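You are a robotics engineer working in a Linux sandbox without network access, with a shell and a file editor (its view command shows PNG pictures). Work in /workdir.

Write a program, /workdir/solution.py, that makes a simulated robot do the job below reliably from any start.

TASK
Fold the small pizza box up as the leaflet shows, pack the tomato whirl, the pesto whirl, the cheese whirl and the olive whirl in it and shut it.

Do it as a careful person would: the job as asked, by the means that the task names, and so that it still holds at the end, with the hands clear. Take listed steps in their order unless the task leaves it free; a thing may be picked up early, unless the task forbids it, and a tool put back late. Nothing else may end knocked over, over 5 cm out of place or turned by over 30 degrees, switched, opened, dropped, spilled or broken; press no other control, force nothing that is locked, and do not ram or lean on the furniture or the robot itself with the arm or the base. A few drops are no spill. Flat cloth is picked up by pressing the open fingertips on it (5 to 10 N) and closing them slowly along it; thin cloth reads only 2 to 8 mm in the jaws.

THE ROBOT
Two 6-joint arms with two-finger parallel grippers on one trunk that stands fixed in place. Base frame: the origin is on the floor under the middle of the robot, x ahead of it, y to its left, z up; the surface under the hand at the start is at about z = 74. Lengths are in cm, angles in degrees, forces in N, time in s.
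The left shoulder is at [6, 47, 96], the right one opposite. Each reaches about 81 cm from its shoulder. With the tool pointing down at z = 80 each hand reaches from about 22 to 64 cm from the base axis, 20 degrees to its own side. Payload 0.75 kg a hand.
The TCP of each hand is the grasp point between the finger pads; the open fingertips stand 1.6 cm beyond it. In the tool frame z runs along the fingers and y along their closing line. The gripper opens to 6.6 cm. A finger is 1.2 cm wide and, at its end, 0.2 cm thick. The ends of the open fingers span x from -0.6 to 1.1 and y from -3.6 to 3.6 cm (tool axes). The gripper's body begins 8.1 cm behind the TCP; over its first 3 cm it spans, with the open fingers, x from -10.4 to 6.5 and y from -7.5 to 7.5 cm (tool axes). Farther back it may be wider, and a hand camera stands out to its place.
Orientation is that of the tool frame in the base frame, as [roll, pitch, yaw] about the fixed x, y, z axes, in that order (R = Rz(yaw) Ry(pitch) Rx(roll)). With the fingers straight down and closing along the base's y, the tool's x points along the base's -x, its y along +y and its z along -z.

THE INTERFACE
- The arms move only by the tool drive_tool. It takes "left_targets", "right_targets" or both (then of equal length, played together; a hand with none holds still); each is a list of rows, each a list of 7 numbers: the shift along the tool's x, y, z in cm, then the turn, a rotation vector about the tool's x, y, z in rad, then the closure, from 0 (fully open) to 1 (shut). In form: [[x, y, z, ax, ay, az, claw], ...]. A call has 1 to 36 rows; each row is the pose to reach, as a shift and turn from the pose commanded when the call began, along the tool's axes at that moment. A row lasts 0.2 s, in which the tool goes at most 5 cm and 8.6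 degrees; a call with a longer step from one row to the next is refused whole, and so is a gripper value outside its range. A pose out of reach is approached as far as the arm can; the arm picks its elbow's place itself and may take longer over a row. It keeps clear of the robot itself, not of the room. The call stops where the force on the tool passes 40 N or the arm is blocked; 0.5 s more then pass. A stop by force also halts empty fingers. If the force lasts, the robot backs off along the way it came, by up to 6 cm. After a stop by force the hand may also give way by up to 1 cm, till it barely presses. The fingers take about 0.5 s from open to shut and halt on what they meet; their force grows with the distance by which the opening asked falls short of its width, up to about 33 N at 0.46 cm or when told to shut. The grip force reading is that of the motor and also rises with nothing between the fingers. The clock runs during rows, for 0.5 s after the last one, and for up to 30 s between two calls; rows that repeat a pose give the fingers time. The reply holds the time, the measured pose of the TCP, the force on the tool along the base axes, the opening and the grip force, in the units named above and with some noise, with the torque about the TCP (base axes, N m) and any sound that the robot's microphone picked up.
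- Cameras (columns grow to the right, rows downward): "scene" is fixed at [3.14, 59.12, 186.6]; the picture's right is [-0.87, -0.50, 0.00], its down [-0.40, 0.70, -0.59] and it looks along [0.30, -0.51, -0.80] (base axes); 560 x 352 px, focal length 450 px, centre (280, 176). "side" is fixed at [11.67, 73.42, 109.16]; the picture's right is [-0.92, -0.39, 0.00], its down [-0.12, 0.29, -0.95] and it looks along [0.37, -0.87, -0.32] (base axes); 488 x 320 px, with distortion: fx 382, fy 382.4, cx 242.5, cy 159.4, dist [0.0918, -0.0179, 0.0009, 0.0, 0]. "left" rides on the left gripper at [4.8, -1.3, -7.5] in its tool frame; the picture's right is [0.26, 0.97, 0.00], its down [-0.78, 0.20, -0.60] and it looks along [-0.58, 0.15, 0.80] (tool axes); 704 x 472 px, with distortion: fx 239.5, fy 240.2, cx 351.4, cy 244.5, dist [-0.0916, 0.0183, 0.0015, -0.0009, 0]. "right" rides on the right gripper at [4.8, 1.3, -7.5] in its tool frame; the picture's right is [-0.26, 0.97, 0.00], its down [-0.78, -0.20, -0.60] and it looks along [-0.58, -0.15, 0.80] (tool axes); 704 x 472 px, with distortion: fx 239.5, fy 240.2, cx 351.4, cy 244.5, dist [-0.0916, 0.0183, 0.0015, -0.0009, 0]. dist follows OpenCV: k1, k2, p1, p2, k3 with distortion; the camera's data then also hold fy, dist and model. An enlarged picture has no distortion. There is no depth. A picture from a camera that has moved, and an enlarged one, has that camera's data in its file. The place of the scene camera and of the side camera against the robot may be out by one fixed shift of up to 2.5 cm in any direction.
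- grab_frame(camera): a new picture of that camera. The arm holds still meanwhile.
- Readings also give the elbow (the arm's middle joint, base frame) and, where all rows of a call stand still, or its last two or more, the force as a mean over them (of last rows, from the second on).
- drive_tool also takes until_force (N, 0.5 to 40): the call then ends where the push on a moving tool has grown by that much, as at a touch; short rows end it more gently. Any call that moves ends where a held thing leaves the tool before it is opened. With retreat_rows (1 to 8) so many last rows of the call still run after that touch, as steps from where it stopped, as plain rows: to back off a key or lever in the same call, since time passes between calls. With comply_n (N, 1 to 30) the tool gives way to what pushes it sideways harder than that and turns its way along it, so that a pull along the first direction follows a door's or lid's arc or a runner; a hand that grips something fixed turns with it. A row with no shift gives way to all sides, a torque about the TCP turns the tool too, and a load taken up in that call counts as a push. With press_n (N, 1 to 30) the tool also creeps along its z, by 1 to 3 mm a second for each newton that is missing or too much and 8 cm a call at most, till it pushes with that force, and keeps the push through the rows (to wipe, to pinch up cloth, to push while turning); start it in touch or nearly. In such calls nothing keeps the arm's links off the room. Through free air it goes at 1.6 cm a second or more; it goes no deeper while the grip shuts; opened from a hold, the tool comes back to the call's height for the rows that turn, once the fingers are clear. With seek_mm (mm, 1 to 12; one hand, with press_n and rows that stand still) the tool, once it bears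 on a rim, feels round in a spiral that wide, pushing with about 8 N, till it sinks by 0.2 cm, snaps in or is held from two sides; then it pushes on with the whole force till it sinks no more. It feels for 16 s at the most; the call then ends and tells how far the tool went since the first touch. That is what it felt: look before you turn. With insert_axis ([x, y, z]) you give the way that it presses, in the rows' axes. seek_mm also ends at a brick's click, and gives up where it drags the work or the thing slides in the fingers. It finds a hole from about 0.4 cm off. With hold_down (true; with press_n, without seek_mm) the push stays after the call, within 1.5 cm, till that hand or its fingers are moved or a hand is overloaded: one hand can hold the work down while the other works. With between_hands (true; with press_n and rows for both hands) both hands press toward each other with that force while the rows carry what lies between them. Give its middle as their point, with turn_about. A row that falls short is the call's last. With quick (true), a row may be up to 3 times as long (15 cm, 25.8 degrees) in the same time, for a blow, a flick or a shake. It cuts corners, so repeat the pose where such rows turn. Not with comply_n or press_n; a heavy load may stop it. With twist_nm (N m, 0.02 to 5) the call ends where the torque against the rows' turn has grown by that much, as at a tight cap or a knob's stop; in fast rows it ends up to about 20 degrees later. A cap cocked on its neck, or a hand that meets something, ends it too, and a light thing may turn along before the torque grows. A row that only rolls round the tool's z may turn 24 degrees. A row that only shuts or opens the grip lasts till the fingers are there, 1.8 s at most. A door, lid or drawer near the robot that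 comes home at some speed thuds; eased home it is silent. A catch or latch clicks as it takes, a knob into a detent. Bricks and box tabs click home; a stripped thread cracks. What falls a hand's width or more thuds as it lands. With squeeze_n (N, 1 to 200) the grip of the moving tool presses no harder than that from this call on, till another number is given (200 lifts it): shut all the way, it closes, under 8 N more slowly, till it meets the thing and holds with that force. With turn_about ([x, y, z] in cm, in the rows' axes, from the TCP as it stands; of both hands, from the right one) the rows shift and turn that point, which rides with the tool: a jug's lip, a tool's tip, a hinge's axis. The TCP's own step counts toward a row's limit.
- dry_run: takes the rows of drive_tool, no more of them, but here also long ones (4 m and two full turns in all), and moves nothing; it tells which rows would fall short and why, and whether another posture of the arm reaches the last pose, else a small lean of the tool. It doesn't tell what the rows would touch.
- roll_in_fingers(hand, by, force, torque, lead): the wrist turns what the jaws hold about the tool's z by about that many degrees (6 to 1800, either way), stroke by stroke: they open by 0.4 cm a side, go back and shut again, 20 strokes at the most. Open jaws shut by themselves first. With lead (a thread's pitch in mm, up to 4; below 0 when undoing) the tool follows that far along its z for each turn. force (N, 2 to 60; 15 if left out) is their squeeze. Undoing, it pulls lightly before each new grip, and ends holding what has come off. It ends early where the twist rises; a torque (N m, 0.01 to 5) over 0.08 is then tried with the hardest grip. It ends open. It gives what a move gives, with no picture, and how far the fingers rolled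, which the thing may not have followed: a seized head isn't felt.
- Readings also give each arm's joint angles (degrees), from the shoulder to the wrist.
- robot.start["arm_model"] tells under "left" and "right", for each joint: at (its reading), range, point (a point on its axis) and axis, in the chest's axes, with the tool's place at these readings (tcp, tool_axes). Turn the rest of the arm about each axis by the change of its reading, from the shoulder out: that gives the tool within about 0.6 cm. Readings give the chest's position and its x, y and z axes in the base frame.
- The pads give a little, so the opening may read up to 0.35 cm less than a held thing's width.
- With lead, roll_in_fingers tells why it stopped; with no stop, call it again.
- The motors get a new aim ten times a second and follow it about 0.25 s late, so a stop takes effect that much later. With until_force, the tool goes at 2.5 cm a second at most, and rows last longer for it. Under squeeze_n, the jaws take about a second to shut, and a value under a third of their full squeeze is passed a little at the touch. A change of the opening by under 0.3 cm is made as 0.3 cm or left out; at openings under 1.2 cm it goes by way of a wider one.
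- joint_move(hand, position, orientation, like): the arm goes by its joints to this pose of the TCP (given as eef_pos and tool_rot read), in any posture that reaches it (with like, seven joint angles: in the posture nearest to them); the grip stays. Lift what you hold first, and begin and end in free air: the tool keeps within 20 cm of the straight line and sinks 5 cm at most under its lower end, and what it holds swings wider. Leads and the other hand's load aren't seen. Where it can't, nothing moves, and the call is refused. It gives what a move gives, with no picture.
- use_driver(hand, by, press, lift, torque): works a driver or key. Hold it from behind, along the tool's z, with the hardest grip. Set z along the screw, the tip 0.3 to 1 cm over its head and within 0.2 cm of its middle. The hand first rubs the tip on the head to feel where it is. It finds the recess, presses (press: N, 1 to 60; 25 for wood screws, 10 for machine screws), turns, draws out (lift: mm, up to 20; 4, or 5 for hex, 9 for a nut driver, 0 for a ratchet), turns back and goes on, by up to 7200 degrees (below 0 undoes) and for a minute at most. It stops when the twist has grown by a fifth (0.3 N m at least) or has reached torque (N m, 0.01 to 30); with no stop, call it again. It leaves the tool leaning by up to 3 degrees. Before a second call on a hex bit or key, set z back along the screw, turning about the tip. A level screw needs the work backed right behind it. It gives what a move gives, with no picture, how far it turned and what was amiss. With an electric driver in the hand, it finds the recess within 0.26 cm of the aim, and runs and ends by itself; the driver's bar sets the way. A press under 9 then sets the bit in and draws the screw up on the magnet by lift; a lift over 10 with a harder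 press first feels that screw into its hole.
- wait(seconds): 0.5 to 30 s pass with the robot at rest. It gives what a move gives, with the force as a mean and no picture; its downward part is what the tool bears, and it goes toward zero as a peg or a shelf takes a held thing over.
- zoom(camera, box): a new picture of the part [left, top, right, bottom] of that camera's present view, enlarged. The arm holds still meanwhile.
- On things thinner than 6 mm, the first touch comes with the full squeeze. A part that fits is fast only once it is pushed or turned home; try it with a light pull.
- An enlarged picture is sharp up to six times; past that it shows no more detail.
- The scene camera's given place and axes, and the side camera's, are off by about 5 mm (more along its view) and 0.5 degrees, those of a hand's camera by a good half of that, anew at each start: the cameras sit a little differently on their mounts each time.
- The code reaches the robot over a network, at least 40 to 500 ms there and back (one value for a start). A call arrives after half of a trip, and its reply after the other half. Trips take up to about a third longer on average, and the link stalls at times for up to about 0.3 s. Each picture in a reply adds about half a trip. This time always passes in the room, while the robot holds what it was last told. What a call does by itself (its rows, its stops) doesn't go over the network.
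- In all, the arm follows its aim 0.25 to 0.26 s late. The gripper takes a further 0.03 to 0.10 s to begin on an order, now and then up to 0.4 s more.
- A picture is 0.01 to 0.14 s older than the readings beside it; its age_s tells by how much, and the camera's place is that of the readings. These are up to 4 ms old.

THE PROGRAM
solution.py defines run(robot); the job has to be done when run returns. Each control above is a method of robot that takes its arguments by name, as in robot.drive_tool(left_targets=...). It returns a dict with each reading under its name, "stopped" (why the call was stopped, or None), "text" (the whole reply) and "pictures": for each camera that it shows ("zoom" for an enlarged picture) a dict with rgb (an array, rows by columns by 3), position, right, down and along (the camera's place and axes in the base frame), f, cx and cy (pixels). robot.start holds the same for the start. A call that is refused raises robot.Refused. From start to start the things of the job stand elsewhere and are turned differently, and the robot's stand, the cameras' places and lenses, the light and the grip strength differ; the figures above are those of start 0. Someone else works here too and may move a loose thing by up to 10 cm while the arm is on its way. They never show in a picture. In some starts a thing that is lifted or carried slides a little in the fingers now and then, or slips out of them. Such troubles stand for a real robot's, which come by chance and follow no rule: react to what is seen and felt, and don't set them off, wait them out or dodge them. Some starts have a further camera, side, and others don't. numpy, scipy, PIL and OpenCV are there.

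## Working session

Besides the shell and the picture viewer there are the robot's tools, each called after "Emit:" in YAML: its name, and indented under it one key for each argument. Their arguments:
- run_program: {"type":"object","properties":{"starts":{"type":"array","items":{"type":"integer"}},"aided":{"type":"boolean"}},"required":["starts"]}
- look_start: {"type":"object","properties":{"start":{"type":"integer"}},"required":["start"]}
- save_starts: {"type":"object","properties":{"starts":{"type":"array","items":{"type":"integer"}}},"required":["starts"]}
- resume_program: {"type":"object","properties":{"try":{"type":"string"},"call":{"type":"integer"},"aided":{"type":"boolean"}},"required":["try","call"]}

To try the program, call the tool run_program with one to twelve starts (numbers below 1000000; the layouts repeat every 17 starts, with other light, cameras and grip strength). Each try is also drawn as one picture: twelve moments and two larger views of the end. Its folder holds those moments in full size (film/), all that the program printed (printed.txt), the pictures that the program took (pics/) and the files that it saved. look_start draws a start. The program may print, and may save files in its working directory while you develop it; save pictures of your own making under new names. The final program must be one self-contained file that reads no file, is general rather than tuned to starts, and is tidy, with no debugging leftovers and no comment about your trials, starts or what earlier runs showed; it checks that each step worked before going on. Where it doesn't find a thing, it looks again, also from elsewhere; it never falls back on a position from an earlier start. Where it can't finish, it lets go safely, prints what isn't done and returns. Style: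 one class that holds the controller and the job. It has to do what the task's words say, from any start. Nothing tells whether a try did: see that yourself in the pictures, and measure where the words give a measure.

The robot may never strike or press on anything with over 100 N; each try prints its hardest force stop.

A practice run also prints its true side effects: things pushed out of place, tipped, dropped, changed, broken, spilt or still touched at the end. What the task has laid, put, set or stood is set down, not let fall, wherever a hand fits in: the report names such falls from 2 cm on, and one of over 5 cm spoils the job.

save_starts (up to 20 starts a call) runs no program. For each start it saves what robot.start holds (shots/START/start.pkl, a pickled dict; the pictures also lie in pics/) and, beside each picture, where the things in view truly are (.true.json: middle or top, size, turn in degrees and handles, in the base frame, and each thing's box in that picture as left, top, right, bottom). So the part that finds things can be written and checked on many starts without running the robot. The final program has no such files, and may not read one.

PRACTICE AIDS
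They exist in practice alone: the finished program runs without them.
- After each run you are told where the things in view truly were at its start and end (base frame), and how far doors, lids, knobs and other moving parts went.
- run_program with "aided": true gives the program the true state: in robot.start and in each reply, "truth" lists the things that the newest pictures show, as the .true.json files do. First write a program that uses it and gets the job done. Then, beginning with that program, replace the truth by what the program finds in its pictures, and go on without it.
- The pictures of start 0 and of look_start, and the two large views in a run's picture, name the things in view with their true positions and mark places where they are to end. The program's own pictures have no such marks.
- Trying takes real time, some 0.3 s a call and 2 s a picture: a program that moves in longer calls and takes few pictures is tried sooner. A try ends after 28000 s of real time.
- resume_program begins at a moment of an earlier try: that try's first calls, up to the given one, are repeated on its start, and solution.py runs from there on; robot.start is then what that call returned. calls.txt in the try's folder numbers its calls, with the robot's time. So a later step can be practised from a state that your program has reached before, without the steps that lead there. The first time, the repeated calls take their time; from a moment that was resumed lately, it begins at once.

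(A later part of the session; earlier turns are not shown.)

View /workdir/runs/003_start1/leaflet.png

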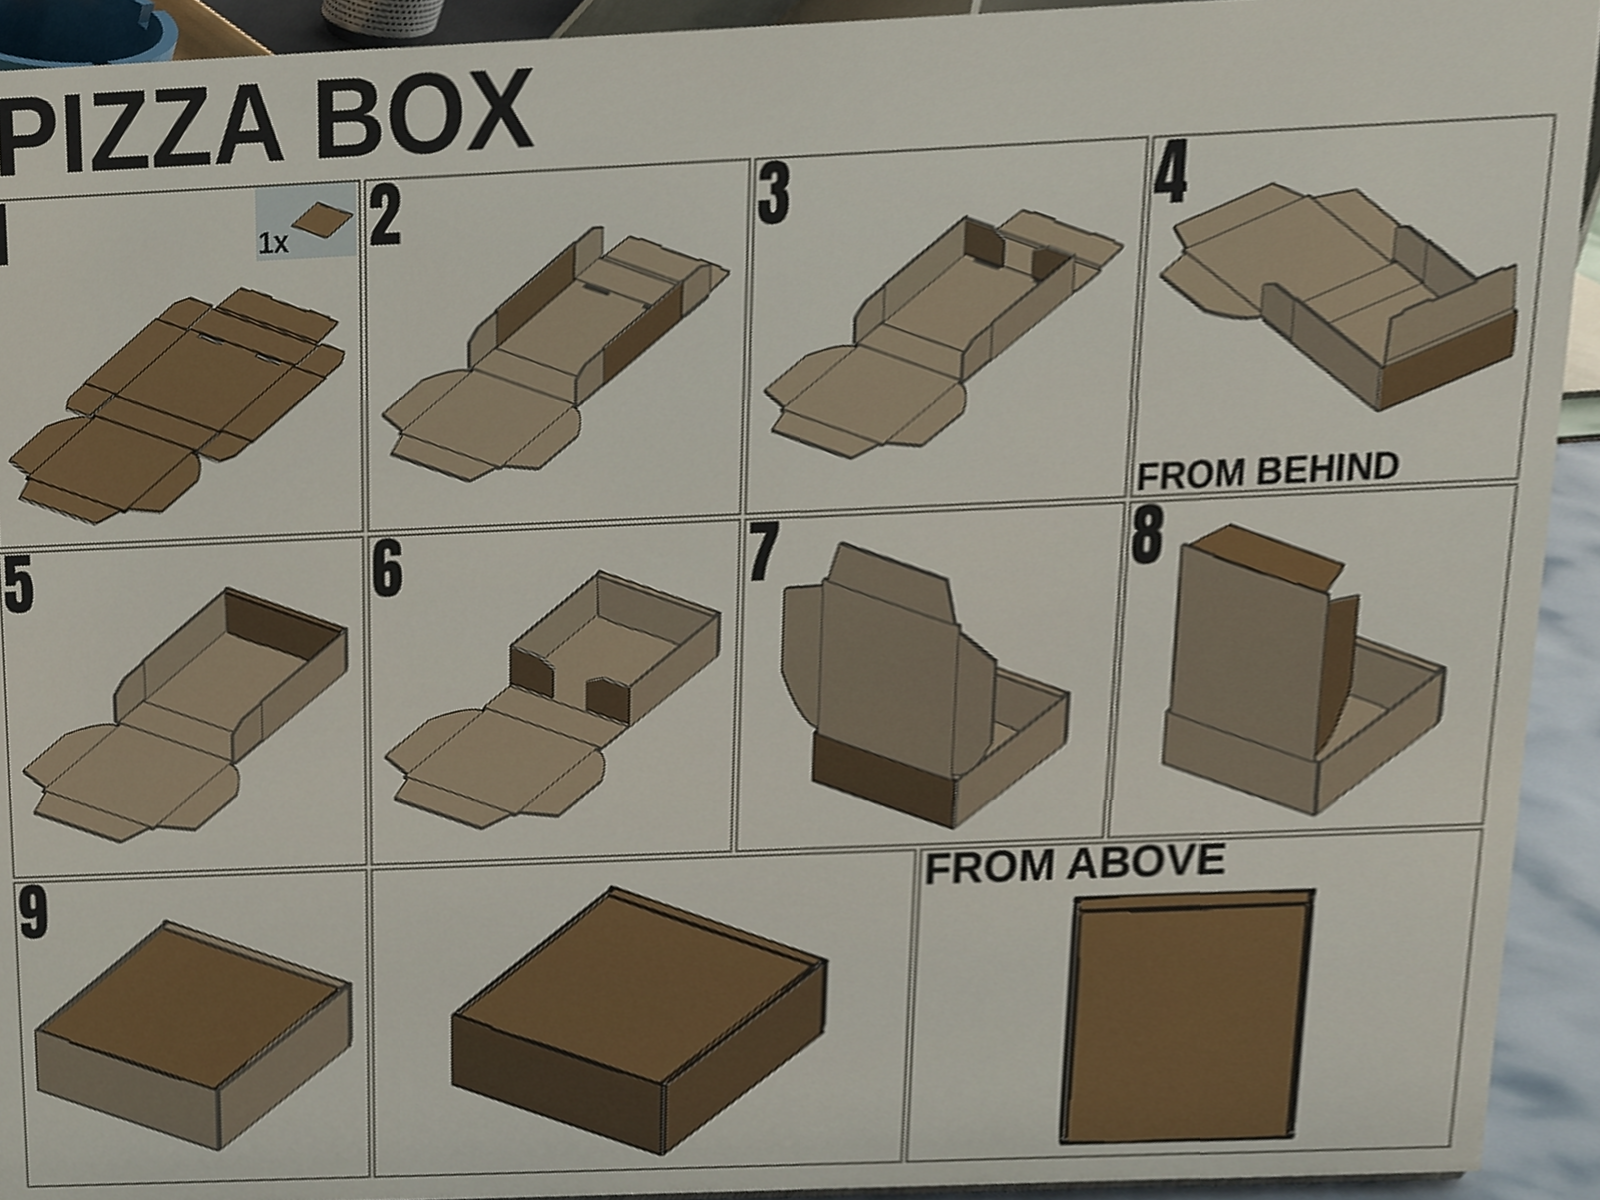

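```bash
cd /workdir; cat > geo.py <<'E'
import pickle,numpy as np,json,collections
acc=collections.defaultdict(lambda:collections.defaultdict(list))
for s in range(17):
    T={}
    for c in ['scene','left','right','side']:
        for t in json.load(open(f'shots/{s}/pics/000_{c}.true.json'))['things']: T[t['name']]=t
    b=T['small pizza box'];a=np.radians(b['yaw']);R=np.array([[np.cos(a),-np.sin(a),0],[np.sin(a),np.cos(a),0],[0,0,1]])
    o=np.array(b['centre'])
    for n,t in T.items():
        if 'pizza' in n:
            for k in('centre','pivot','top'):
                if k in t: acc[n][k].append(R.T@(np.array(t[k])-o))
            if 'handles' in t: acc[n]['h'].append(R.T@(np.array(t['handles'][0])-o))
            if 'axis' in t: acc[n]['ax'].append(R.T@np.array(t['axis']))
            if 'shut_open' in t: acc[n]['so'].append(t['shut_open'])
    tr=T.get('small baking tray')
    print(s,b['centre'][:2],b['yaw'],'tray',tr and np.round(R.T@(np.array(tr['centre'])-o),1),tr and tr['size'],tr and (tr['yaw']-b['yaw'])%360, [np.round((R.T@(np.array(T[n]['centre'])-o))[:2],1).tolist() for n in T if 'whirl' in n])
for n in acc:
    print(n,len(acc[n].get('centre',[])),{k:np.round(np.mean(v,0),2).tolist() for k,v in acc[n].items() if len(v)})
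E
python3 geo.py
```

```text
0 [33.2, 11.5] -151.0 tray None None None [[10.0, 45.3], [11.3, 53.9], [1.5, 46.7], [2.9, 55.1]]
1 [41.1, 13.0] 175.0 tray [-14.9  44.7   0.4] [19.0, 19.0, 1.0] 86.0 [[-10.8, 40.1], [-10.3, 48.7], [-19.4, 40.7], [-18.9, 49.2]]
2 [53.0, 21.6] 158.0 tray [-14.9  56.4   0.4] [19.0, 19.0, 1.0] 81.0 [[-11.4, 51.5], [-10.0, 60.0], [-19.8, 52.8], [-18.5, 61.3]]
3 [38.6, 13.1] -157.0 tray [ 8.4 46.9  0.4] [19.0, 19.0, 1.0] 68.0 [[10.8, 41.3], [14.0, 49.2], [2.8, 44.5], [6.1, 52.5]]
4 [46.3, 12.1] -178.0 tray [10.1 54.3  0.4] [19.0, 19.0, 1.0] 86.0 [[14.1, 49.7], [14.7, 58.3], [5.6, 50.3], [6.2, 58.9]]
5 [44.0, 12.7] 172.0 tray [-2.5 52.2  0.4] [19.0, 19.0, 1.0] 73.0 [[0.4, 46.8], [3.0, 55.0], [-7.8, 49.3], [-5.3, 57.5]]
6 [41.1, 9.7] 151.0 tray [-15.1  45.2   0.4] [19.0, 19.0, 1.0] 111.0 [[-9.5, 42.7], [-12.6, 50.8], [-17.5, 39.7], [-20.6, 47.7]]
7 [41.1, 7.8] -177.0 tray [ 2.9 46.9  0.4] [19.0, 19.0, 1.0] 96.0 [[7.7, 43.1], [6.7, 51.6], [-0.9, 42.1], [-1.9, 50.7]]
8 [43.1, 11.3] 174.0 tray [ 0.5 54.7  0.4] [19.0, 19.0, 1.0] 101.0 [[5.5, 51.3], [3.9, 59.6], [-2.9, 49.6], [-4.5, 58.0]]
9 [44.3, 6.6] -179.0 tray [ 8.9 49.   0.4] [19.0, 19.0, 1.0] 83.0 [[12.6, 44.2], [13.6, 52.7], [4.0, 45.2], [5.0, 53.7]]
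10 [35.1, 14.5] -177.0 tray None None None [[-7.8, 45.1], [-6.4, 53.5], [-16.3, 46.4], [-14.9, 54.9]]
11 [49.6, 9.8] 175.0 tray [11.6 49.5  0.4] [19.0, 19.0, 1.0] 93.0 [[16.2, 45.5], [15.7, 54.1], [7.6, 45.0], [7.2, 53.6]]
12 [49.4, 20.4] 172.0 tray [-3.2 54.9  0.4] [19.0, 19.0, 1.0] 100.0 [[1.8, 51.4], [0.4, 59.9], [-6.7, 50.0], [-8.1, 58.4]]
13 [33.2, 10.9] -160.0 tray [15.6 47.3  0.4] [19.0, 19.0, 1.0] 44.0 [[15.5, 41.3], [21.8, 47.2], [9.5, 47.5], [15.8, 53.4]]
14 [33.1, 11.2] 161.0 tray [-16.9  52.    0.4] [19.0, 19.0, 1.0] 106.0 [[-11.5, 49.1], [-13.9, 57.3], [-19.8, 46.7], [-22.2, 55.0]]
15 [31.0, 19.3] -108.0 tray None None None [[26.9, 35.9], [31.4, 43.2], [19.6, 40.4], [24.1, 47.7]]
16 [35.6, 9.7] 173.0 tray None None None [[-2.2, 48.8], [-6.1, 56.4], [-9.7, 44.7], [-13.8, 52.4]]
small pizza box 17 {'centre': [0.0, 0.0, 0.0]}
small pizza box inside 0 {'top': [0.0, 0.15, 0.2]}
small pizza box right back ear 17 {'centre': [10.71, 11.16, 0.0], 'pivot': [10.8, 8.29, 0.0], 'h': [10.3, 13.36, 0.0], 'ax': [1.0, -0.0, 0.0], 'so': [90.0, 0.0]}
small pizza box right side 17 {'centre': [10.72, -0.02, 0.0], 'pivot': [8.17, -0.01, 0.0], 'ax': [-0.0, -1.0, 0.0], 'so': [90.0, 0.0]}
small pizza box back wall 17 {'centre': [0.01, 11.22, 0.0], 'pivot': [0.03, 8.65, 0.0], 'ax': [1.0, -0.0, 0.0], 'so': [90.0, 0.0]}
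small pizza box right lid wing 17 {'centre': [9.72, 22.24, 0.0], 'pivot': [7.74, 21.91, 0.0], 'h': [11.24, 23.43, 0.0], 'ax': [-0.0, -1.0, 0.0], 'so': [90.0, 0.0]}
small pizza box lid 17 {'centre': [0.04, 21.91, 0.0], 'pivot': [0.01, 13.75, 0.0], 'ax': [1.0, -0.0, 0.0], 'so': [90.0, 0.0]}
small pizza box right front ear 11 {'centre': [10.73, -11.26, 0.0], 'pivot': [10.79, -8.34, 0.0], 'h': [10.29, -13.53, 0.0], 'ax': [-1.0, -0.0, 0.0], 'so': [90.0, 0.0]}
small pizza box left back ear 16 {'centre': [-10.69, 11.19, 0.0], 'pivot': [-10.75, 8.32, 0.0], 'h': [-9.66, 13.36, 0.0], 'ax': [1.0, -0.0, 0.0], 'so': [90.0, 0.0]}
small pizza box front wall 7 {'centre': [0.05, -11.22, 0.0], 'pivot': [0.01, -8.68, 0.0], 'ax': [-1.0, -0.0, 0.0], 'so': [90.0, 0.0]}
small pizza box left side 8 {'centre': [-10.71, 0.01, 0.0], 'pivot': [-8.17, -0.0, 0.0], 'ax': [0.0, 1.0, 0.0], 'so': [90.0, 0.0]}
small pizza box wall top 4 {'centre': [0.05, -14.12, 0.0], 'pivot': [0.04, -13.75, 0.0], 'ax': [-1.0, -0.0, 0.0], 'so': [90.0, 0.0]}
small pizza box lid flap 11 {'centre': [0.07, 32.17, 0.0], 'pivot': [0.08, 30.06, 0.0], 'h': [0.08, 33.56, 0.0], 'ax': [1.0, -0.0, 0.0], 'so': [90.0, 0.0]}
small pizza box left lid wing 11 {'centre': [-9.62, 22.27, 0.0], 'pivot': [-7.65, 21.94, 0.0], 'h': [-11.16, 23.45, 0.0], 'ax': [0.0, 1.0, 0.0], 'so': [90.0, 0.0]}
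```

```bash
cd /workdir; pip list 2>/dev/null | head -50; cat > lib0.py <<'E'
import numpy as np, cv2, time
from scipy.spatial.transform import Rotation as Rot
def rpy(a): return Rot.from_euler('xyz',a,degrees=True).as_matrix()
DOWN=np.diag([-1.,1,-1])
class Dev:
    def __init__(s,robot):
        s.r=robot; s.last=robot.start
        s.cmd={h:(np.array(s.last[h+'_eef_pos'],float),rpy(s.last[h+'_tool_rot'])) for h in('left','right')}
        s.grip={'left':0.,'right':0.}
    def go(s,h,p=None,R=None,g=None,step=3.,ang=7.,hold=0,**k):
        p0,R0=s.cmd[h]
        p=p0 if p is None else np.array(p,float); R=R0 if R is None else R; g=s.grip[h] if g is None else g
        d=R0.T@(p-p0); w=Rot.from_matrix(R0.T@R).as_rotvec()
        n=int(max(1,np.ceil(np.linalg.norm(d)/step),np.ceil(np.degrees(np.linalg.norm(w))/ang)))
        rows=[[*(d*i/n),*(w*i/n),g] for i in range(1,n+1)]
        rows+=[rows[-1]]*hold
        t=time.time()
        o=s.r.drive_tool(**{h+'_targets':[[float(x) for x in r] for r in rows]},**k)
        s.cmd[h]=(p,R); s.grip[h]=g; s.last=o
        print('go',h,np.round(p,2),'err',np.round(np.array(o[h+'_eef_pos'])-p,2),'rot',np.round(np.degrees(Rot.from_matrix(rpy(o[h+'_tool_rot'])@R.T).as_rotvec()),1),'F',o[h+'_force'],'t',o['time_s'],o['stopped'],list(o.get('pictures',{})),round(time.time()-t,1))
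        return o
E
cat > solution.py <<'E'
import sys,os
sys.path.insert(0,'/workdir')
print(os.getcwd(), os.path.exists('/workdir/lib0.py'))
from lib0 import *
def run(robot):
    d=Dev(robot)
    o=d.go('left',[36,12,100],DOWN)
    print(o['text'])
    print(o.keys())
    o=d.go('left',[36,12,88],g=1)
    o=d.go('left',[36,12,72],until_force=5)
    print(o['text'])
    o=d.go('left',[36,12,72])
    print(o['text'])
    o=robot.wait(seconds=1)
    print(o['text'])
    o=robot.dry_run(left_targets=[[0,0,-10,0,0,0,1],[-50,0,-10,0,0,0,1]])
    print(o)
    o=robot.grab_frame(camera='side')
    print(o['text'],o.keys())
E
```

```text
(no output)
```

Emit:
run_program:
  starts: [1]
  aided: true

```text
start 1: the program ran to its end; ended at 14 s after 7 calls; force stops 0; side effects: none; picture: runs/004_start1/film.png
truly, at the start (base frame, cm): small pizza box middle [41.1, 13.0, 74.1], turned 175.0 degrees; tomato whirl middle [48.4, -27.9, 75.5], turned -99.0 degrees; small pizza box inside top [41.0, 12.9, 74.3], turned 175.0 degrees; pesto whirl middle [47.1, -36.4, 75.5], turned -29.0 degrees; cheese whirl middle [56.9, -29.2, 75.5], turned 41.0 degrees; olive whirl middle [55.6, -37.7, 75.5], turned 111.0 degrees; small pizza box right back ear middle [29.5, 2.7, 74.1], turned to 0.0 degrees (shut 90.0, open 0.0); small pizza box lid flap middle [38.5, -19.0, 74.1], turned to 0.0 degrees (shut 90.0, open 0.0); small pizza box right lid wing middle [29.6, -8.4, 74.1], turned to 0.0 degrees (shut 90.0, open 0.0); small pizza box back wall middle [40.2, 1.9, 74.1], turned to -0.0 degrees (shut 90.0, open 0.0); small pizza box lid middle [39.3, -8.8, 74.1], turned to 0.0 degrees (shut 90.0, open 0.0); small pizza box right side middle [30.4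, 13.9, 74.1], turned to -0.0 degrees (shut 90.0, open 0.0); small baking tray middle [52.0, -32.8, 74.5], turned -99.0 degrees; small pizza box left back ear middle [50.8, 1.1, 74.1], turned to 0.0 degrees (shut 90.0, open 0.0); small pizza box left lid wing middle [49.0, -9.9, 74.1], turned to 0.0 degrees (shut 90.0, open 0.0); small pizza box right front ear middle [31.3, 25.1, 74.1], turned to -0.0 degrees (shut 90.0, open 0.0)
truly, at the end (base frame, cm): small pizza box middle [41.1, 13.0, 74.1], turned 175.0 degrees; tomato whirl middle [48.4, -27.9, 75.5], turned -99.0 degrees; small pizza box inside top [41.1, 12.8, 74.3], turned 175.0 degrees; pesto whirl middle [47.1, -36.4, 75.5], turned -29.0 degrees; cheese whirl middle [56.9, -29.2, 75.5], turned 41.0 degrees; olive whirl middle [55.6, -37.7, 75.5], turned 111.0 degrees; small pizza box right side middle [30.4, 13.9, 74.2], turned to 0.0 degrees (shut 90.0, open 0.0); small pizza box back wall middle [40.2, 1.8, 74.2], turned to 0.0 degrees (shut 90.0, open 0.0); small pizza box right back ear middle [29.5, 2.7, 74.2], turned to 0.0 degrees (shut 90.0, open 0.0); small pizza box front wall middle [42.0, 24.2, 74.2], turned to 0.0 degrees (shut 90.0, open 0.0); small pizza box right front ear middle [31.3, 25.1, 74.2], turned to -0.0 degrees (shut 90.0, open 0.0); small pizza box left side middle [51.8, 12.2, 74.1], turned to 0.0 degrees (shut 90.0, open 0.0); small pizza box wall top middle [42.2, 27.1, 74.2], turned to -0.0 degrees (shut 90.0, open 0.0); small pizza box left back ear middle [50.8, 1.0, 74.2], turned to 0.0 degrees (shut 90.0, open 0.0); small pizza box inner wall middle [42.4, 29.9, 74.2], turned to -0.0 degrees (shut 90.0, open 0.0); small pizza box lid middle [39.3, -8.8, 74.2],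 turned to -0.0 degrees (shut 90.0, open 0.0)
truly, parts that move: small pizza box right back ear turns from 90 (shut) to 0 (open) degrees: 0 at the start, 0 to 0 on the way, 0 at the end; small pizza box lid flap turns from 90 (shut) to 0 (open) degrees: 0 at the start, 0 to 0 on the way, 0 at the end; small pizza box right lid wing turns from 90 (shut) to 0 (open) degrees: 0 at the start, 0 to 0 on the way, 0 at the end; small pizza box back wall turns from 90 (shut) to 0 (open) degrees: -0 at the start, -0 to -0 on the way, 0 at the end; small pizza box lid turns from 90 (shut) to 0 (open) degrees: 0 at the start, 0 to 0 on the way, -0 at the end; small pizza box right side turns from 90 (shut) to 0 (open) degrees: -0 at the start, -0 to -0 on the way, 0 at the end; small pizza box left back ear turns from 90 (shut) to 0 (open) degrees: 0 at the start, 0 to 0 on the way, 0 at the end; small pizza box left lid wing turns from 90 (shut) to 0 (open) degrees: 0 at the start, 0 to 0 on the way, 0 at the end
.6], 'yaw': 175.0}, {'name': 'pesto whirl', 'centre': [47.1, -36.4, 75.5], 'size': [5.2, 5.1, 2.2], 'yaw': -29.0, 'tilt': 0, 'foot_top_z': [74.4, 76.6]}, {'name': 'cheese whirl', 'centre': [56.9, -29.2, 75.5], 'size': [5.2, 5.1, 2.2], 'yaw': 41.0, 'tilt': 0, 'foot_top_z': [74.4, 76.6]}, {'name': 'olive whirl', 'centre': [55.6, -37.7, 75.5], 'size': [5.2, 5.1, 2.2], 'yaw': 111.0, 'tilt': 0, 'foot_top_z': [74.4, 76.6]}, {'name': 'small pizza box right side', 'centre': [30.4, 13.9, 74.2], 'moves': 'turns', 'axis': [0.08, 1.0, 0.0], 'pivot': [32.9, 13.7, 74.1], 'now': 0.0, 'shut_open': [90.0, 0.0]}, {'name': 'small pizza box back wall', 'centre': [40.2, 1.8, 74.2], 'moves': 'turns', 'axis': [-1.0, 0.08, 0.0], 'pivot': [40.4, 4.4, 74.1], 'now': 0.0, 'shut_open': [90.0, 0.0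]}, {'name': 'small pizza box right back ear', 'centre': [29.5, 2.7, 74.2], 'handles': [[29.8, 0.5, 74.2]], 'moves': 'turns', 'axis': [-1.0, 0.08, 0.0], 'pivot': [29.7, 5.6, 74.2], 'now': 0.0, 'shut_open': [90.0, 0.0]}, {'name': 'small pizza box front wall', 'centre': [42.0, 24.2, 74.2], 'moves': 'turns', 'axis': [1.0, -0.08, 0.0], 'pivot': [41.8, 21.7, 74.1], 'now': 0.0, 'shut_open': [90.0, 0.0]}, {'name': 'small pizza box right front ear', 'centre': [31.3, 25.1, 74.2], 'handles': [[31.9, 27.3, 74.2]], 'moves': 'turns', 'axis': [1.0, -0.08, 0.0], 'pivot': [31.0, 22.2, 74.2], 'now': -0.0, 'shut_open': [90.0, 0.0]}, {'name': 'small pizza box left side', 'centre': [51.8, 12.2, 74.1], 'moves': 'turns', 'axis': [-0.08, -1.0, 0.0], 'pivot': [49.2, 12.4, 74.1], 'now': 0.0, 'shut_open': [90.0, 0.0]}, {'name': 'small pizza box wall top', 'centre': [42.2, 27.1, 74.2], 'moves': 'turns', 'axis': [1.0, -0.08, 0.0], 'pivot': [42.2, 26.7, 74.2], 'now': -0.0, 'shut_open': [90.0, 0.0]}, {'name': 'small pizza box left back ear', 'centre': [50.8, 1.0, 74.2], 'handles': [[49.7, -1.1, 74.2]], 'moves': 'turns', 'axis': [-1.0, 0.08, 0.0], 'pivot': [51.1, 3.9, 74.1], 'now': 0.0, 'shut_open': [90.0, 0.0]}, {'name': 'small pizza box inner wall', 'centre': [42.4, 29.9, 74.2], 'handles': [[42.6, 31.6, 74.2]], 'moves': 'turns', 'axis': [1.0, -0.08, 0.0], 'pivot': [42.2, 27.4, 74.2], 'now': -0.0, 'shut_open': [90.0, 0.0]}, {'name': 'small pizza box left front ear', 'centre': [52.6, 23.4, 74.1], 'handles': [[51.8, 25.7, 74.1]], 'moves': 'turns', 'axis': [1.0, -0.08, 0.0], 'pivot': [52.5, 20.5, 74.1], 'now': -0.0, 'shut_open': [90.0, 0.0]}], 'pictures': {}}
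taken dict_keys(['stopped', 'text', 'taken', 'truth', 'pictures'])
```

```bash
cd /workdir; cut -c1-420 runs/004_start1/printed.txt; ls runs/004_start1/pics
```

```text
/workdir/runs/004_start1 True
go left [ 36.  12. 100.] err [ 0.03 -0.2  -1.22] rot [1.  1.  0.3] F [12.5, -14.7, 2.8] t 1.8 None [] 0.7
time_s: 1.8
left_eef_pos: [36.03, 11.8, 98.78]
left_tool_rot: [179.0, -1.0, -179.7]
left_force: [12.5, -14.7, 2.8]
left_wrist_torque: [0.23, 0.15, 0.06]
left_opening: 6.59
left_grip_force: 0.1
left_joint angles: [49.5, 22.3, 0.0, 72.9, 0.2, 86.2, 49.7]
left_elbow: [17.0, 34.1, 121.5]
right_eef_pos: [34.6, -29.65, 99.12]
right_tool_rot: [-179.6, -0.3, -179.9]
right_force: [1.4, 1.6, 0.7]
right_wrist_torque: [0.01, 0.14, -0.02]
right_opening: 6.59
right_grip_force: 0.0
right_joint angles: [31.3, -2.8, 0.0, 106.6, -0.1, 76.7, 31.2]
right_elbow: [9.8, -44.7, 126.29]
left joints allow a turn about the tool's z of: [220.0, -120.0]
chest position: [-0.0, 0.01, 96.0]
chest axes: [[1.0, 0.0, 0.0], [0.0, 1.0, 0.0], [0.0, 0.0, 1.0]]
dict_keys(['stopped', 'text', 'time_s', 'left_eef_pos', 'left_tool_rot', 'left_force', 'left_wrist_torque', 'left_opening', 'left_grip_force', 'left_joint angles', 'left_elbow', 'right_eef_pos', 'right_tool_rot', 'right_force', 'right_wrist_torque', 'right_opening', 'right_grip_force', 'right_joint angles', 'right_elbow', "left joints allow a turn about the tool's z of", 'chest position', 'chest axes', 'truth', 'pict
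go left [36. 12. 88.] err [ 0.2  -0.17  0.84] rot [-1.  -0.5  0.1] F [1.2, -1.8, 4.0] t 3.5 None [] 0.7
go left [36. 12. 72.] err [ 0.14 -0.07  3.96] rot [-0.3  0.1  0.1] F [-5.9, 7.6, 1.3] t 9.9 stopped in row 6 (left hand): the force on the tool changed by as much as was asked; the commanded pose now lies on the row's line, as far along as the tool got [] 2.4
time_s: 9.9
left_eef_pos: [36.14, 11.93, 75.96]
left_tool_rot: [-179.7, -0.1, -179.9]
left_force: [-5.9, 7.6, 1.3]
left_wrist_torque: [-0.19, -0.27, -0.02]
left_opening: 0.0
left_grip_force: 23.7
left_joint angles: [49.2, 39.0, 0.0, 91.9, 0.4, 49.0, 49.0]
left_elbow: [21.4, 29.2, 115.61]
right_eef_pos: [34.58, -29.66, 99.1]
right_tool_rot: [-179.6, -0.3, -179.8]
right_force: [2.1, 0.8, 1.0]
right_wrist_torque: [0.02, 0.16, 0.02]
right_opening: 6.59
right_grip_force: 0.0
right_joint angles: [31.4, -2.8, 0.0, 106.7, -0.2, 76.7, 31.2]
right_elbow: [9.8, -44.7, 126.29]
left joints allow a turn about the tool's z of: [220.0, -120.0]
chest position: [-0.0, 0.01, 96.0]
chest axes: [[1.0, 0.0, 0.0], [0.0, 1.0, 0.0], [0.0, 0.0, 1.0]]
stopped in row 6 (left hand): the force on the tool changed by as much as was asked; the commanded pose now lies on the row's line, as far along as the tool got
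go left [36. 12. 72.] err [ 0.19 -0.11  3.98] rot [-0.4 -0.1  0.2] F [-0.7, 1.9, -0.1] t 11.1 None [] 0.6
time_s: 11.1
left_eef_pos: [36.19, 11.89, 75.98]
left_tool_rot: [-179.6, 0.1, -179.8]
left_force: [-0.7, 1.9, -0.1]
left_mean force: [2.03, -1.59, -0.57]
left_wrist_torque: [-0.23, -0.17, 0.02]
left_opening: 0.0
left_grip_force: 24.0
left_joint angles: [49.2, 39.0, 0.0, 91.9, 0.2, 48.8, 49.2]
left_elbow: [21.3, 29.22, 115.6]
right_eef_pos: [34.58, -29.66, 99.09]
right_tool_rot: [-179.6, -0.3, -179.8]
right_force: [1.0, 0.5, 0.4]
right_mean force: [1.07, 0.36, 0.49]
right_wrist_torque: [0.0, 0.09, 0.02]
right_opening: 6.59
right_grip_force: 0.1
right_joint angles: [31.4, -2.8, 0.0, 106.7, -0.2, 76.6, 31.2]
right_elbow: [9.8, -44.7, 126.29]
left joints allow a turn about the tool's z of: [220.0, -120.0]
chest position: [-0.0, 0.01, 96.0]
chest axes: [[1.0, 0.0, 0.0], [0.0, 1.0, 0.0], [0.0, 0.0, 1.0]]
time_s: 12.9
left_eef_pos: [36.18, 11.88, 75.98]
left_tool_rot: [-179.7, 0.1, -179.8]
left_force: [-0.4, 1.5, -0.8]
left_mean force: [-0.55, 1.71, -0.5]
left_wrist_torque: [-0.25, -0.17, 0.01]
left_opening: 0.0
left_grip_force: 23.6
left_joint angles: [49.2, 39.0, 0.0, 91.9, 0.2, 48.8, 49.2]
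left_elbow: [21.3, 29.22, 115.6]
right_eef_pos: [34.58, -29.66, 99.09]
right_tool_rot: [-179.6, -0.3, -179.8]
right_force: [0.3, -0.2, 0.1]
right_mean force: [1.02, 0.16, 0.5]
right_wrist_torque: [0.02, 0.07, 0.02]
right_opening: 6.59
right_grip_force: 0.2
right_joint angles: [31.4, -2.8, 0.0, 106.7, -0.2, 76.6, 31.2]
right_elbow: [9.8, -44.7, 126.29]
chest position: [-0.0, 0.01, 96.0]
chest axes: [[1.0, 0.0, 0.0], [0.0, 1.0, 0.0], [0.0, 0.0, 1.0]]
{'stopped': None, 'text': 'left hand would fall short: row 2 (row 2: the arm is stretched; short by 31.4 cm and 0.0 degrees; no clear posture reaches the last pose from here)', 'left hand would fall short': 'row 2 (row 2: the arm is stretched; short by 31.4 cm and 0.0 degrees; no clear posture reaches the last pose from here)', 'truth': [{'name': 'small pizza box', 'centre': [41.1, 13.0, 74.1], 'size': [16.3, 17.3, 0
taken dict_keys(['stopped', 'text', 'taken', 'truth', 'pictures'])
000_left.json
000_left.png
000_right.json
000_right.png
000_scene.json
000_scene.png
000_side.json
000_side.png
008_side.json
008_side.png
```

```bash
cd /workdir; cat > solution.py <<'E'
import sys,os
sys.path.insert(0,'/workdir')
from lib0 import *
import pickle
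def proj(c,p):
    d=np.array(p)-c['position']; z=d@c['along']
    return np.array([c['cx']+c['f']*d@c['right']/z,c['cy']+c['f']*d@c['down']/z]),z
def run(robot):
    sys.stdout=open('log.txt','w')
    d=Dev(robot)
    c=robot.start['pictures']['side']
    print(c['position'],c['along'])
    P=np.array([38,12,90.])
    v=P-c['position']; a=np.degrees(np.arctan2(v[1],v[0]))
    out=[]
    for yaw,g in((a+90,0),(a+90,1),(a+180,1),(a+180,0)):
        R=Rot.from_euler('z',((yaw+180)%360-180),degrees=True).as_matrix()@DOWN
        o=d.go('left',P,R,g=g,hold=3)
        q,z=proj(c,np.array(o['left_eef_pos'])+[0,0,7])
        w=c['f']*11/z
        pic=robot.zoom(camera='side',box=[int(q[0]-w*1.5),int(q[1]-w),int(q[0]+w*1.5),int(q[1]+w)])['pictures']['zoom']
        out.append((o,pic,robot.grab_frame(camera='left')['pictures']['left']))
    pickle.dump(out,open('g.pkl','wb'))
    d.go('left',[38,12,96],DOWN,g=0)
    d.go('right',[30,-40,105])
    sys.stdout.flush()
E
```

```text
(no output)
```

Emit:
run_program:
  starts: [1]

```text
start 1: the program ran to its end; ended at 22 s after 14 calls; force stops 0; side effects: none; picture: runs/005_start1/film.png
truly, at the start (base frame, cm): small pizza box middle [41.1, 13.0, 74.1], turned 175.0 degrees; tomato whirl middle [48.4, -27.9, 75.5], turned -99.0 degrees; small pizza box inside top [41.0, 12.9, 74.3], turned 175.0 degrees; pesto whirl middle [47.1, -36.4, 75.5], turned -29.0 degrees; cheese whirl middle [56.9, -29.2, 75.5], turned 41.0 degrees; olive whirl middle [55.6, -37.7, 75.5], turned 111.0 degrees; small pizza box right back ear middle [29.5, 2.7, 74.1], turned to 0.0 degrees (shut 90.0, open 0.0); small pizza box lid flap middle [38.5, -19.0, 74.1], turned to 0.0 degrees (shut 90.0, open 0.0);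 small pizza box right lid wing middle [29.6, -8.4, 74.1], turned to 0.0 degrees (shut 90.0, open 0.0); small pizza box back wall middle [40.2, 1.9, 74.1], turned to -0.0 degrees (shut 90.0, open 0.0); small pizza box lid middle [39.3, -8.8, 74.1], turned to 0.0 degrees (shut 90.0, open 0.0); small pizza box right side middle [30.4, 13.9, 74.1], turned to -0.0 degrees (shut 90.0, open 0.0); small baking tray middle [52.0, -32.8, 74.5], turned -99.0 degrees; small pizza box left back ear middle [50.8, 1.1, 74.1], turned to 0.0 degrees (shut 90.0, open 0.0); small pizza box left lid wing middle [49.0, -9.9, 74.1], turned to 0.0 degrees (shut 90.0, open 0.0); small pizza box right front ear middle [31.3, 25.1, 74.1], turned to -0.0 degrees (shut 90.0, open 0.0)
truly, at the end (base frame, cm): small pizza box middle [41.1, 13.0, 74.1], turned 175.0 degrees; tomato whirl middle [48.4, -27.9, 75.5], turned -99.0 degrees; small pizza box inside top [41.0, 12.9, 74.3], turned 175.0 degrees; pesto whirl middle [47.1, -36.4, 75.5], turned -29.0 degrees; cheese whirl middle [56.9, -29.2, 75.5], turned 41.0 degrees; olive whirl middle [55.6, -37.7, 75.5], turned 111.0 degrees; small pizza box right side middle [30.4, 13.9, 74.1], turned to -0.0 degrees (shut 90.0, open 0.0); small pizza box back wall middle [40.2, 1.9, 74.1], turned to -0.0 degrees (shut 90.0, open 0.0); small pizza box right back ear middle [29.5, 2.7, 74.1], turned to 0.0 degrees (shut 90.0, open 0.0); small pizza box front wall middle [41.9, 24.2, 74.1], turned to -0.0 degrees (shut 90.0, open 0.0); small pizza box left side middle [51.7, 12.2, 74.1], turned to -0.0 degrees (shut 90.0, open 0.0); small pizza box right front ear middle [31.3, 25.1, 74.1], turned to -0.0 degrees (shut 90.0, open 0.0); small pizza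 box wall top middle [42.2, 27.1, 74.1], turned to -0.0 degrees (shut 90.0, open 0.0); small pizza box left back ear middle [50.8, 1.1, 74.1], turned to 0.0 degrees (shut 90.0, open 0.0); small pizza box left front ear middle [52.6, 23.4, 74.1], turned to -0.0 degrees (shut 90.0, open 0.0); small pizza box inner wall middle [42.4, 30.0, 74.1], turned to -0.0 degrees (shut 90.0, open 0.0)
truly, parts that move: small pizza box right back ear turns from 90 (shut) to 0 (open) degrees: 0 at the start, 0 to 0 on the way, 0 at the end; small pizza box lid flap turns from 90 (shut) to 0 (open) degrees: 0 at the start, 0 to 0 on the way, 0 at the end; small pizza box right lid wing turns from 90 (shut) to 0 (open) degrees: 0 at the start, 0 to 0 on the way, 0 at the end; small pizza box back wall turns from 90 (shut) to 0 (open) degrees: -0 at the start, -0 to -0 on the way, -0 at the end; small pizza box lid turns from 90 (shut) to 0 (open) degrees: 0 at the start, 0 to 0 on the way, 0 at the end; small pizza box right side turns from 90 (shut) to 0 (open) degrees: -0 at the start, -0 to -0 on the way, -0 at the end; small pizza box left back ear turns from 90 (shut) to 0 (open) degrees: 0 at the start, 0 to 0 on the way, 0 at the end; small pizza box left lid wing turns from 90 (shut) to 0 (open) degrees: 0 at the start, 0 to 0 on the way, 0 at the end
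```

```bash
cd /workdir; cat runs/005_start1/log.txt; python3 - <<'E'
import pickle,numpy as np,cv2
o=pickle.load(open('runs/005_start1/g.pkl','rb'))
ims=[]
for r,p,h in o:
    im=cv2.resize(p['rgb'],None,fx=1.6,fy=1.6,interpolation=cv2.INTER_CUBIC); im=(255*(im/255.)**0.6).astype(np.uint8); ims.append(im[:,90:-90])
    d=np.array(r['left_eef_pos'])-p['position'];z=d@p['along'];print(p['f']/z*1.6,'px/cm', (p['cx']+p['f']*d@p['right']/z)*1.6-90,(p['cy']+p['f']*d@p['down']/z)*1.6,r['left_opening'])
print([i.shape for i in ims])
h=min(i.shape[0] for i in ims);w=min(i.shape[1] for i in ims)
ims=[i[:h,:w] for i in ims]
cv2.imwrite('pics/g.png',np.vstack([np.hstack(ims[:2]),np.hstack(ims[2:])])[:,:,::-1])
cv2.imwrite('pics/g2.png',np.hstack([o[0][2]['rgb'],o[1][2]['rgb']])[:,:,::-1])
E
```

```text
[ -7.05 143.54 129.26] [ 0.3367 -0.9018 -0.2709]
go left [38. 12. 90.] err [-0.1  -0.1  -1.29] rot [ 0.7  1.3 -0.3] F [10.3, -11.8, -1.9] t 2.8 None [] 0.9
go left [38. 12. 90.] err [-0.07 -0.05 -1.24] rot [ 0.8  1.1 -0. ] F [9.0, -9.3, -2.3] t 6.0 None [] 0.7
go left [38. 12. 90.] err [-0.08  0.03 -1.1 ] rot [0.8 1.  0.1] F [8.3, -9.1, -3.2] t 11.3 None [] 1.6
go left [38. 12. 90.] err [-0.11  0.03 -1.02] rot [0.7 1.  0.1] F [8.7, -9.7, -3.0] t 14.6 None [] 0.7
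go left [38. 12. 96.] err [-0.2   0.04 -1.34] rot [ 1.   1.3 -0. ] F [6.6, -8.0, -2.6] t 19.8 None [] 1.8
go right [ 30. -40. 105.] err [ 0.27  0.25 -0.16] rot [0.1 0.  0.1] F [9.3, 4.5, 4.1] t 21.6 None [] 0.9
23.336180666271492 px/cm 304.1498275882784 419.94243122426025 6.59
23.34400333716253 px/cm 303.11629078330026 419.059383393248 0.0
23.01945976723778 px/cm 302.7043390151289 417.7768150816444 0.0
23.024516480590826 px/cm 303.3710112609565 416.0753441825882 6.59
[(514, 601, 3), (514, 601, 3), (514, 601, 3), (514, 601, 3)]
```

View /workdir/pics/g.png

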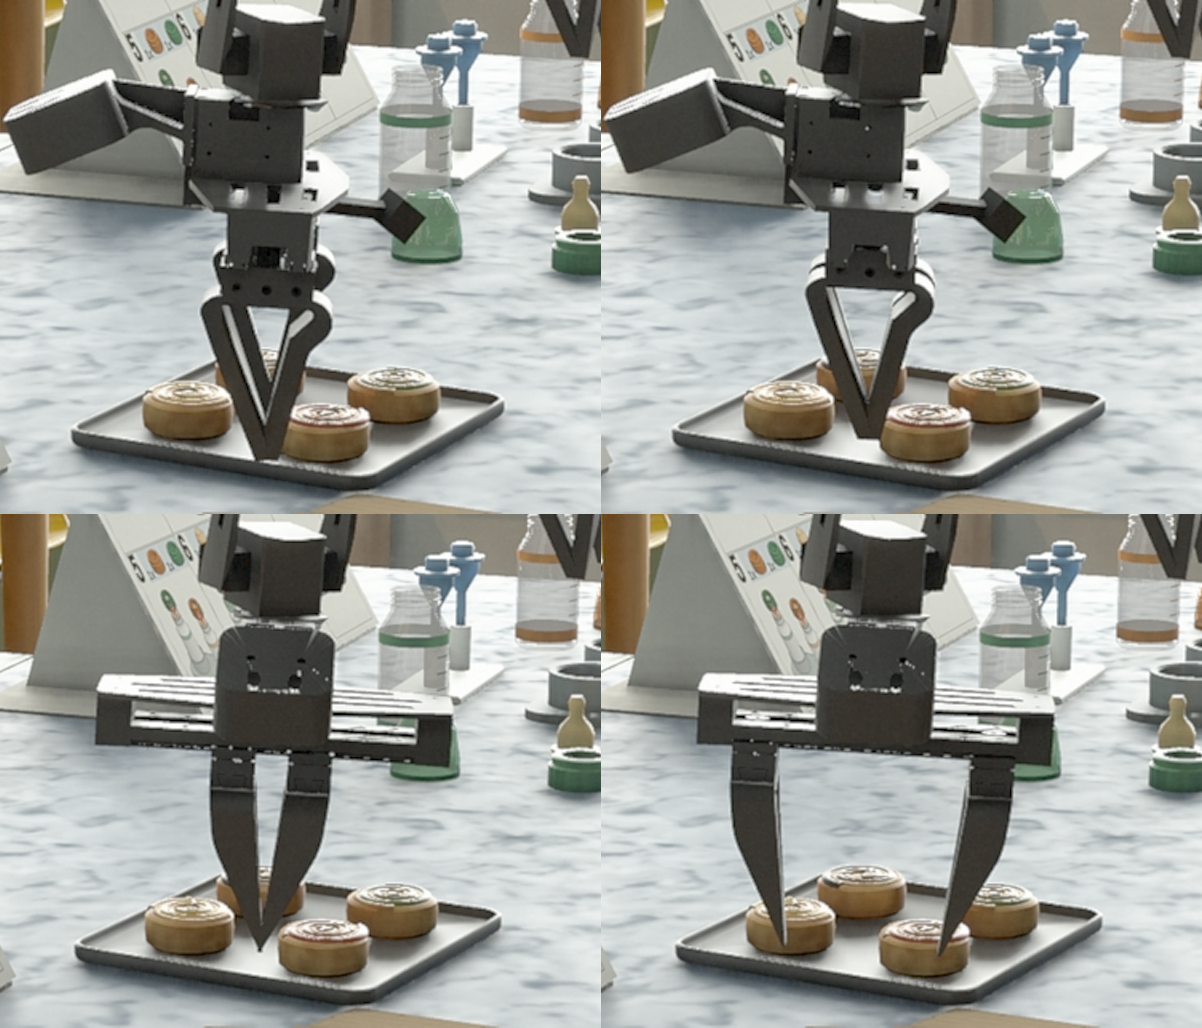

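View /workdir/pics/g2.png

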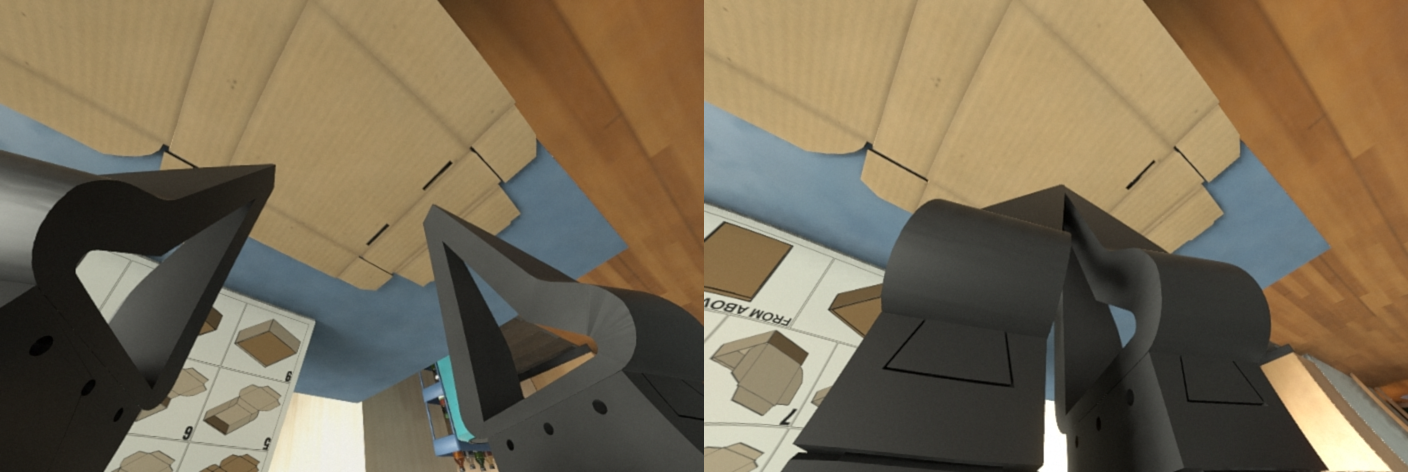

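```bash
cd /workdir; cat > topv.py <<'E'
import pickle,numpy as np,cv2,json
def project(c,P):
    d=P-c['position']; z=d@c['along']; x=d@c['right']/z; y=d@c['down']/z
    if c.get('dist') is not None:
        k1,k2,p1,p2,k3=c['dist']; r=x*x+y*y; k=1+r*(k1+r*(k2+r*k3))
        x,y=x*k+2*p1*x*y+p2*(r+2*x*x),y*k+p1*(r+2*y*y)+2*p2*x*y
    return np.stack([c['cx']+c['f']*x,c['cy']+c.get('fy',c['f'])*y],-1),z
if __name__=='__main__':
    ims=[]
    k=2.6
    for s in range(17):
        d=pickle.load(open(f'shots/{s}/start.pkl','rb'));c=d['pictures']['scene']
        X,Y=np.meshgrid(95-np.arange(int(95*k))/k,60-np.arange(int(128*k))/k,indexing='ij')
        uv,z=project(c,np.stack([X,Y,X*0+74.2],-1))
        im=cv2.remap(c['rgb'],uv[...,0].astype('f4'),uv[...,1].astype('f4'),cv2.INTER_LINEAR)
        for sy in(47,-47): cv2.circle(im,(int((60-sy)*k),int((95-6)*k)),int(60*k),(255,0,0),1);cv2.circle(im,(int((60-sy)*k),int((95-6)*k)),int(74*k),(255,255,0),1)
        cv2.putText(im,str(s),(5,20),0,.7,(255,255,255),2)
        ims.append(im)
    ims+= [ims[0]*0]*3
    cv2.imwrite('pics/top.png',np.vstack([np.hstack(ims[i:i+5]) for i in range(0,20,5)])[:,:,::-1])
E
python3 topv.py
```

```text
(no output)
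```

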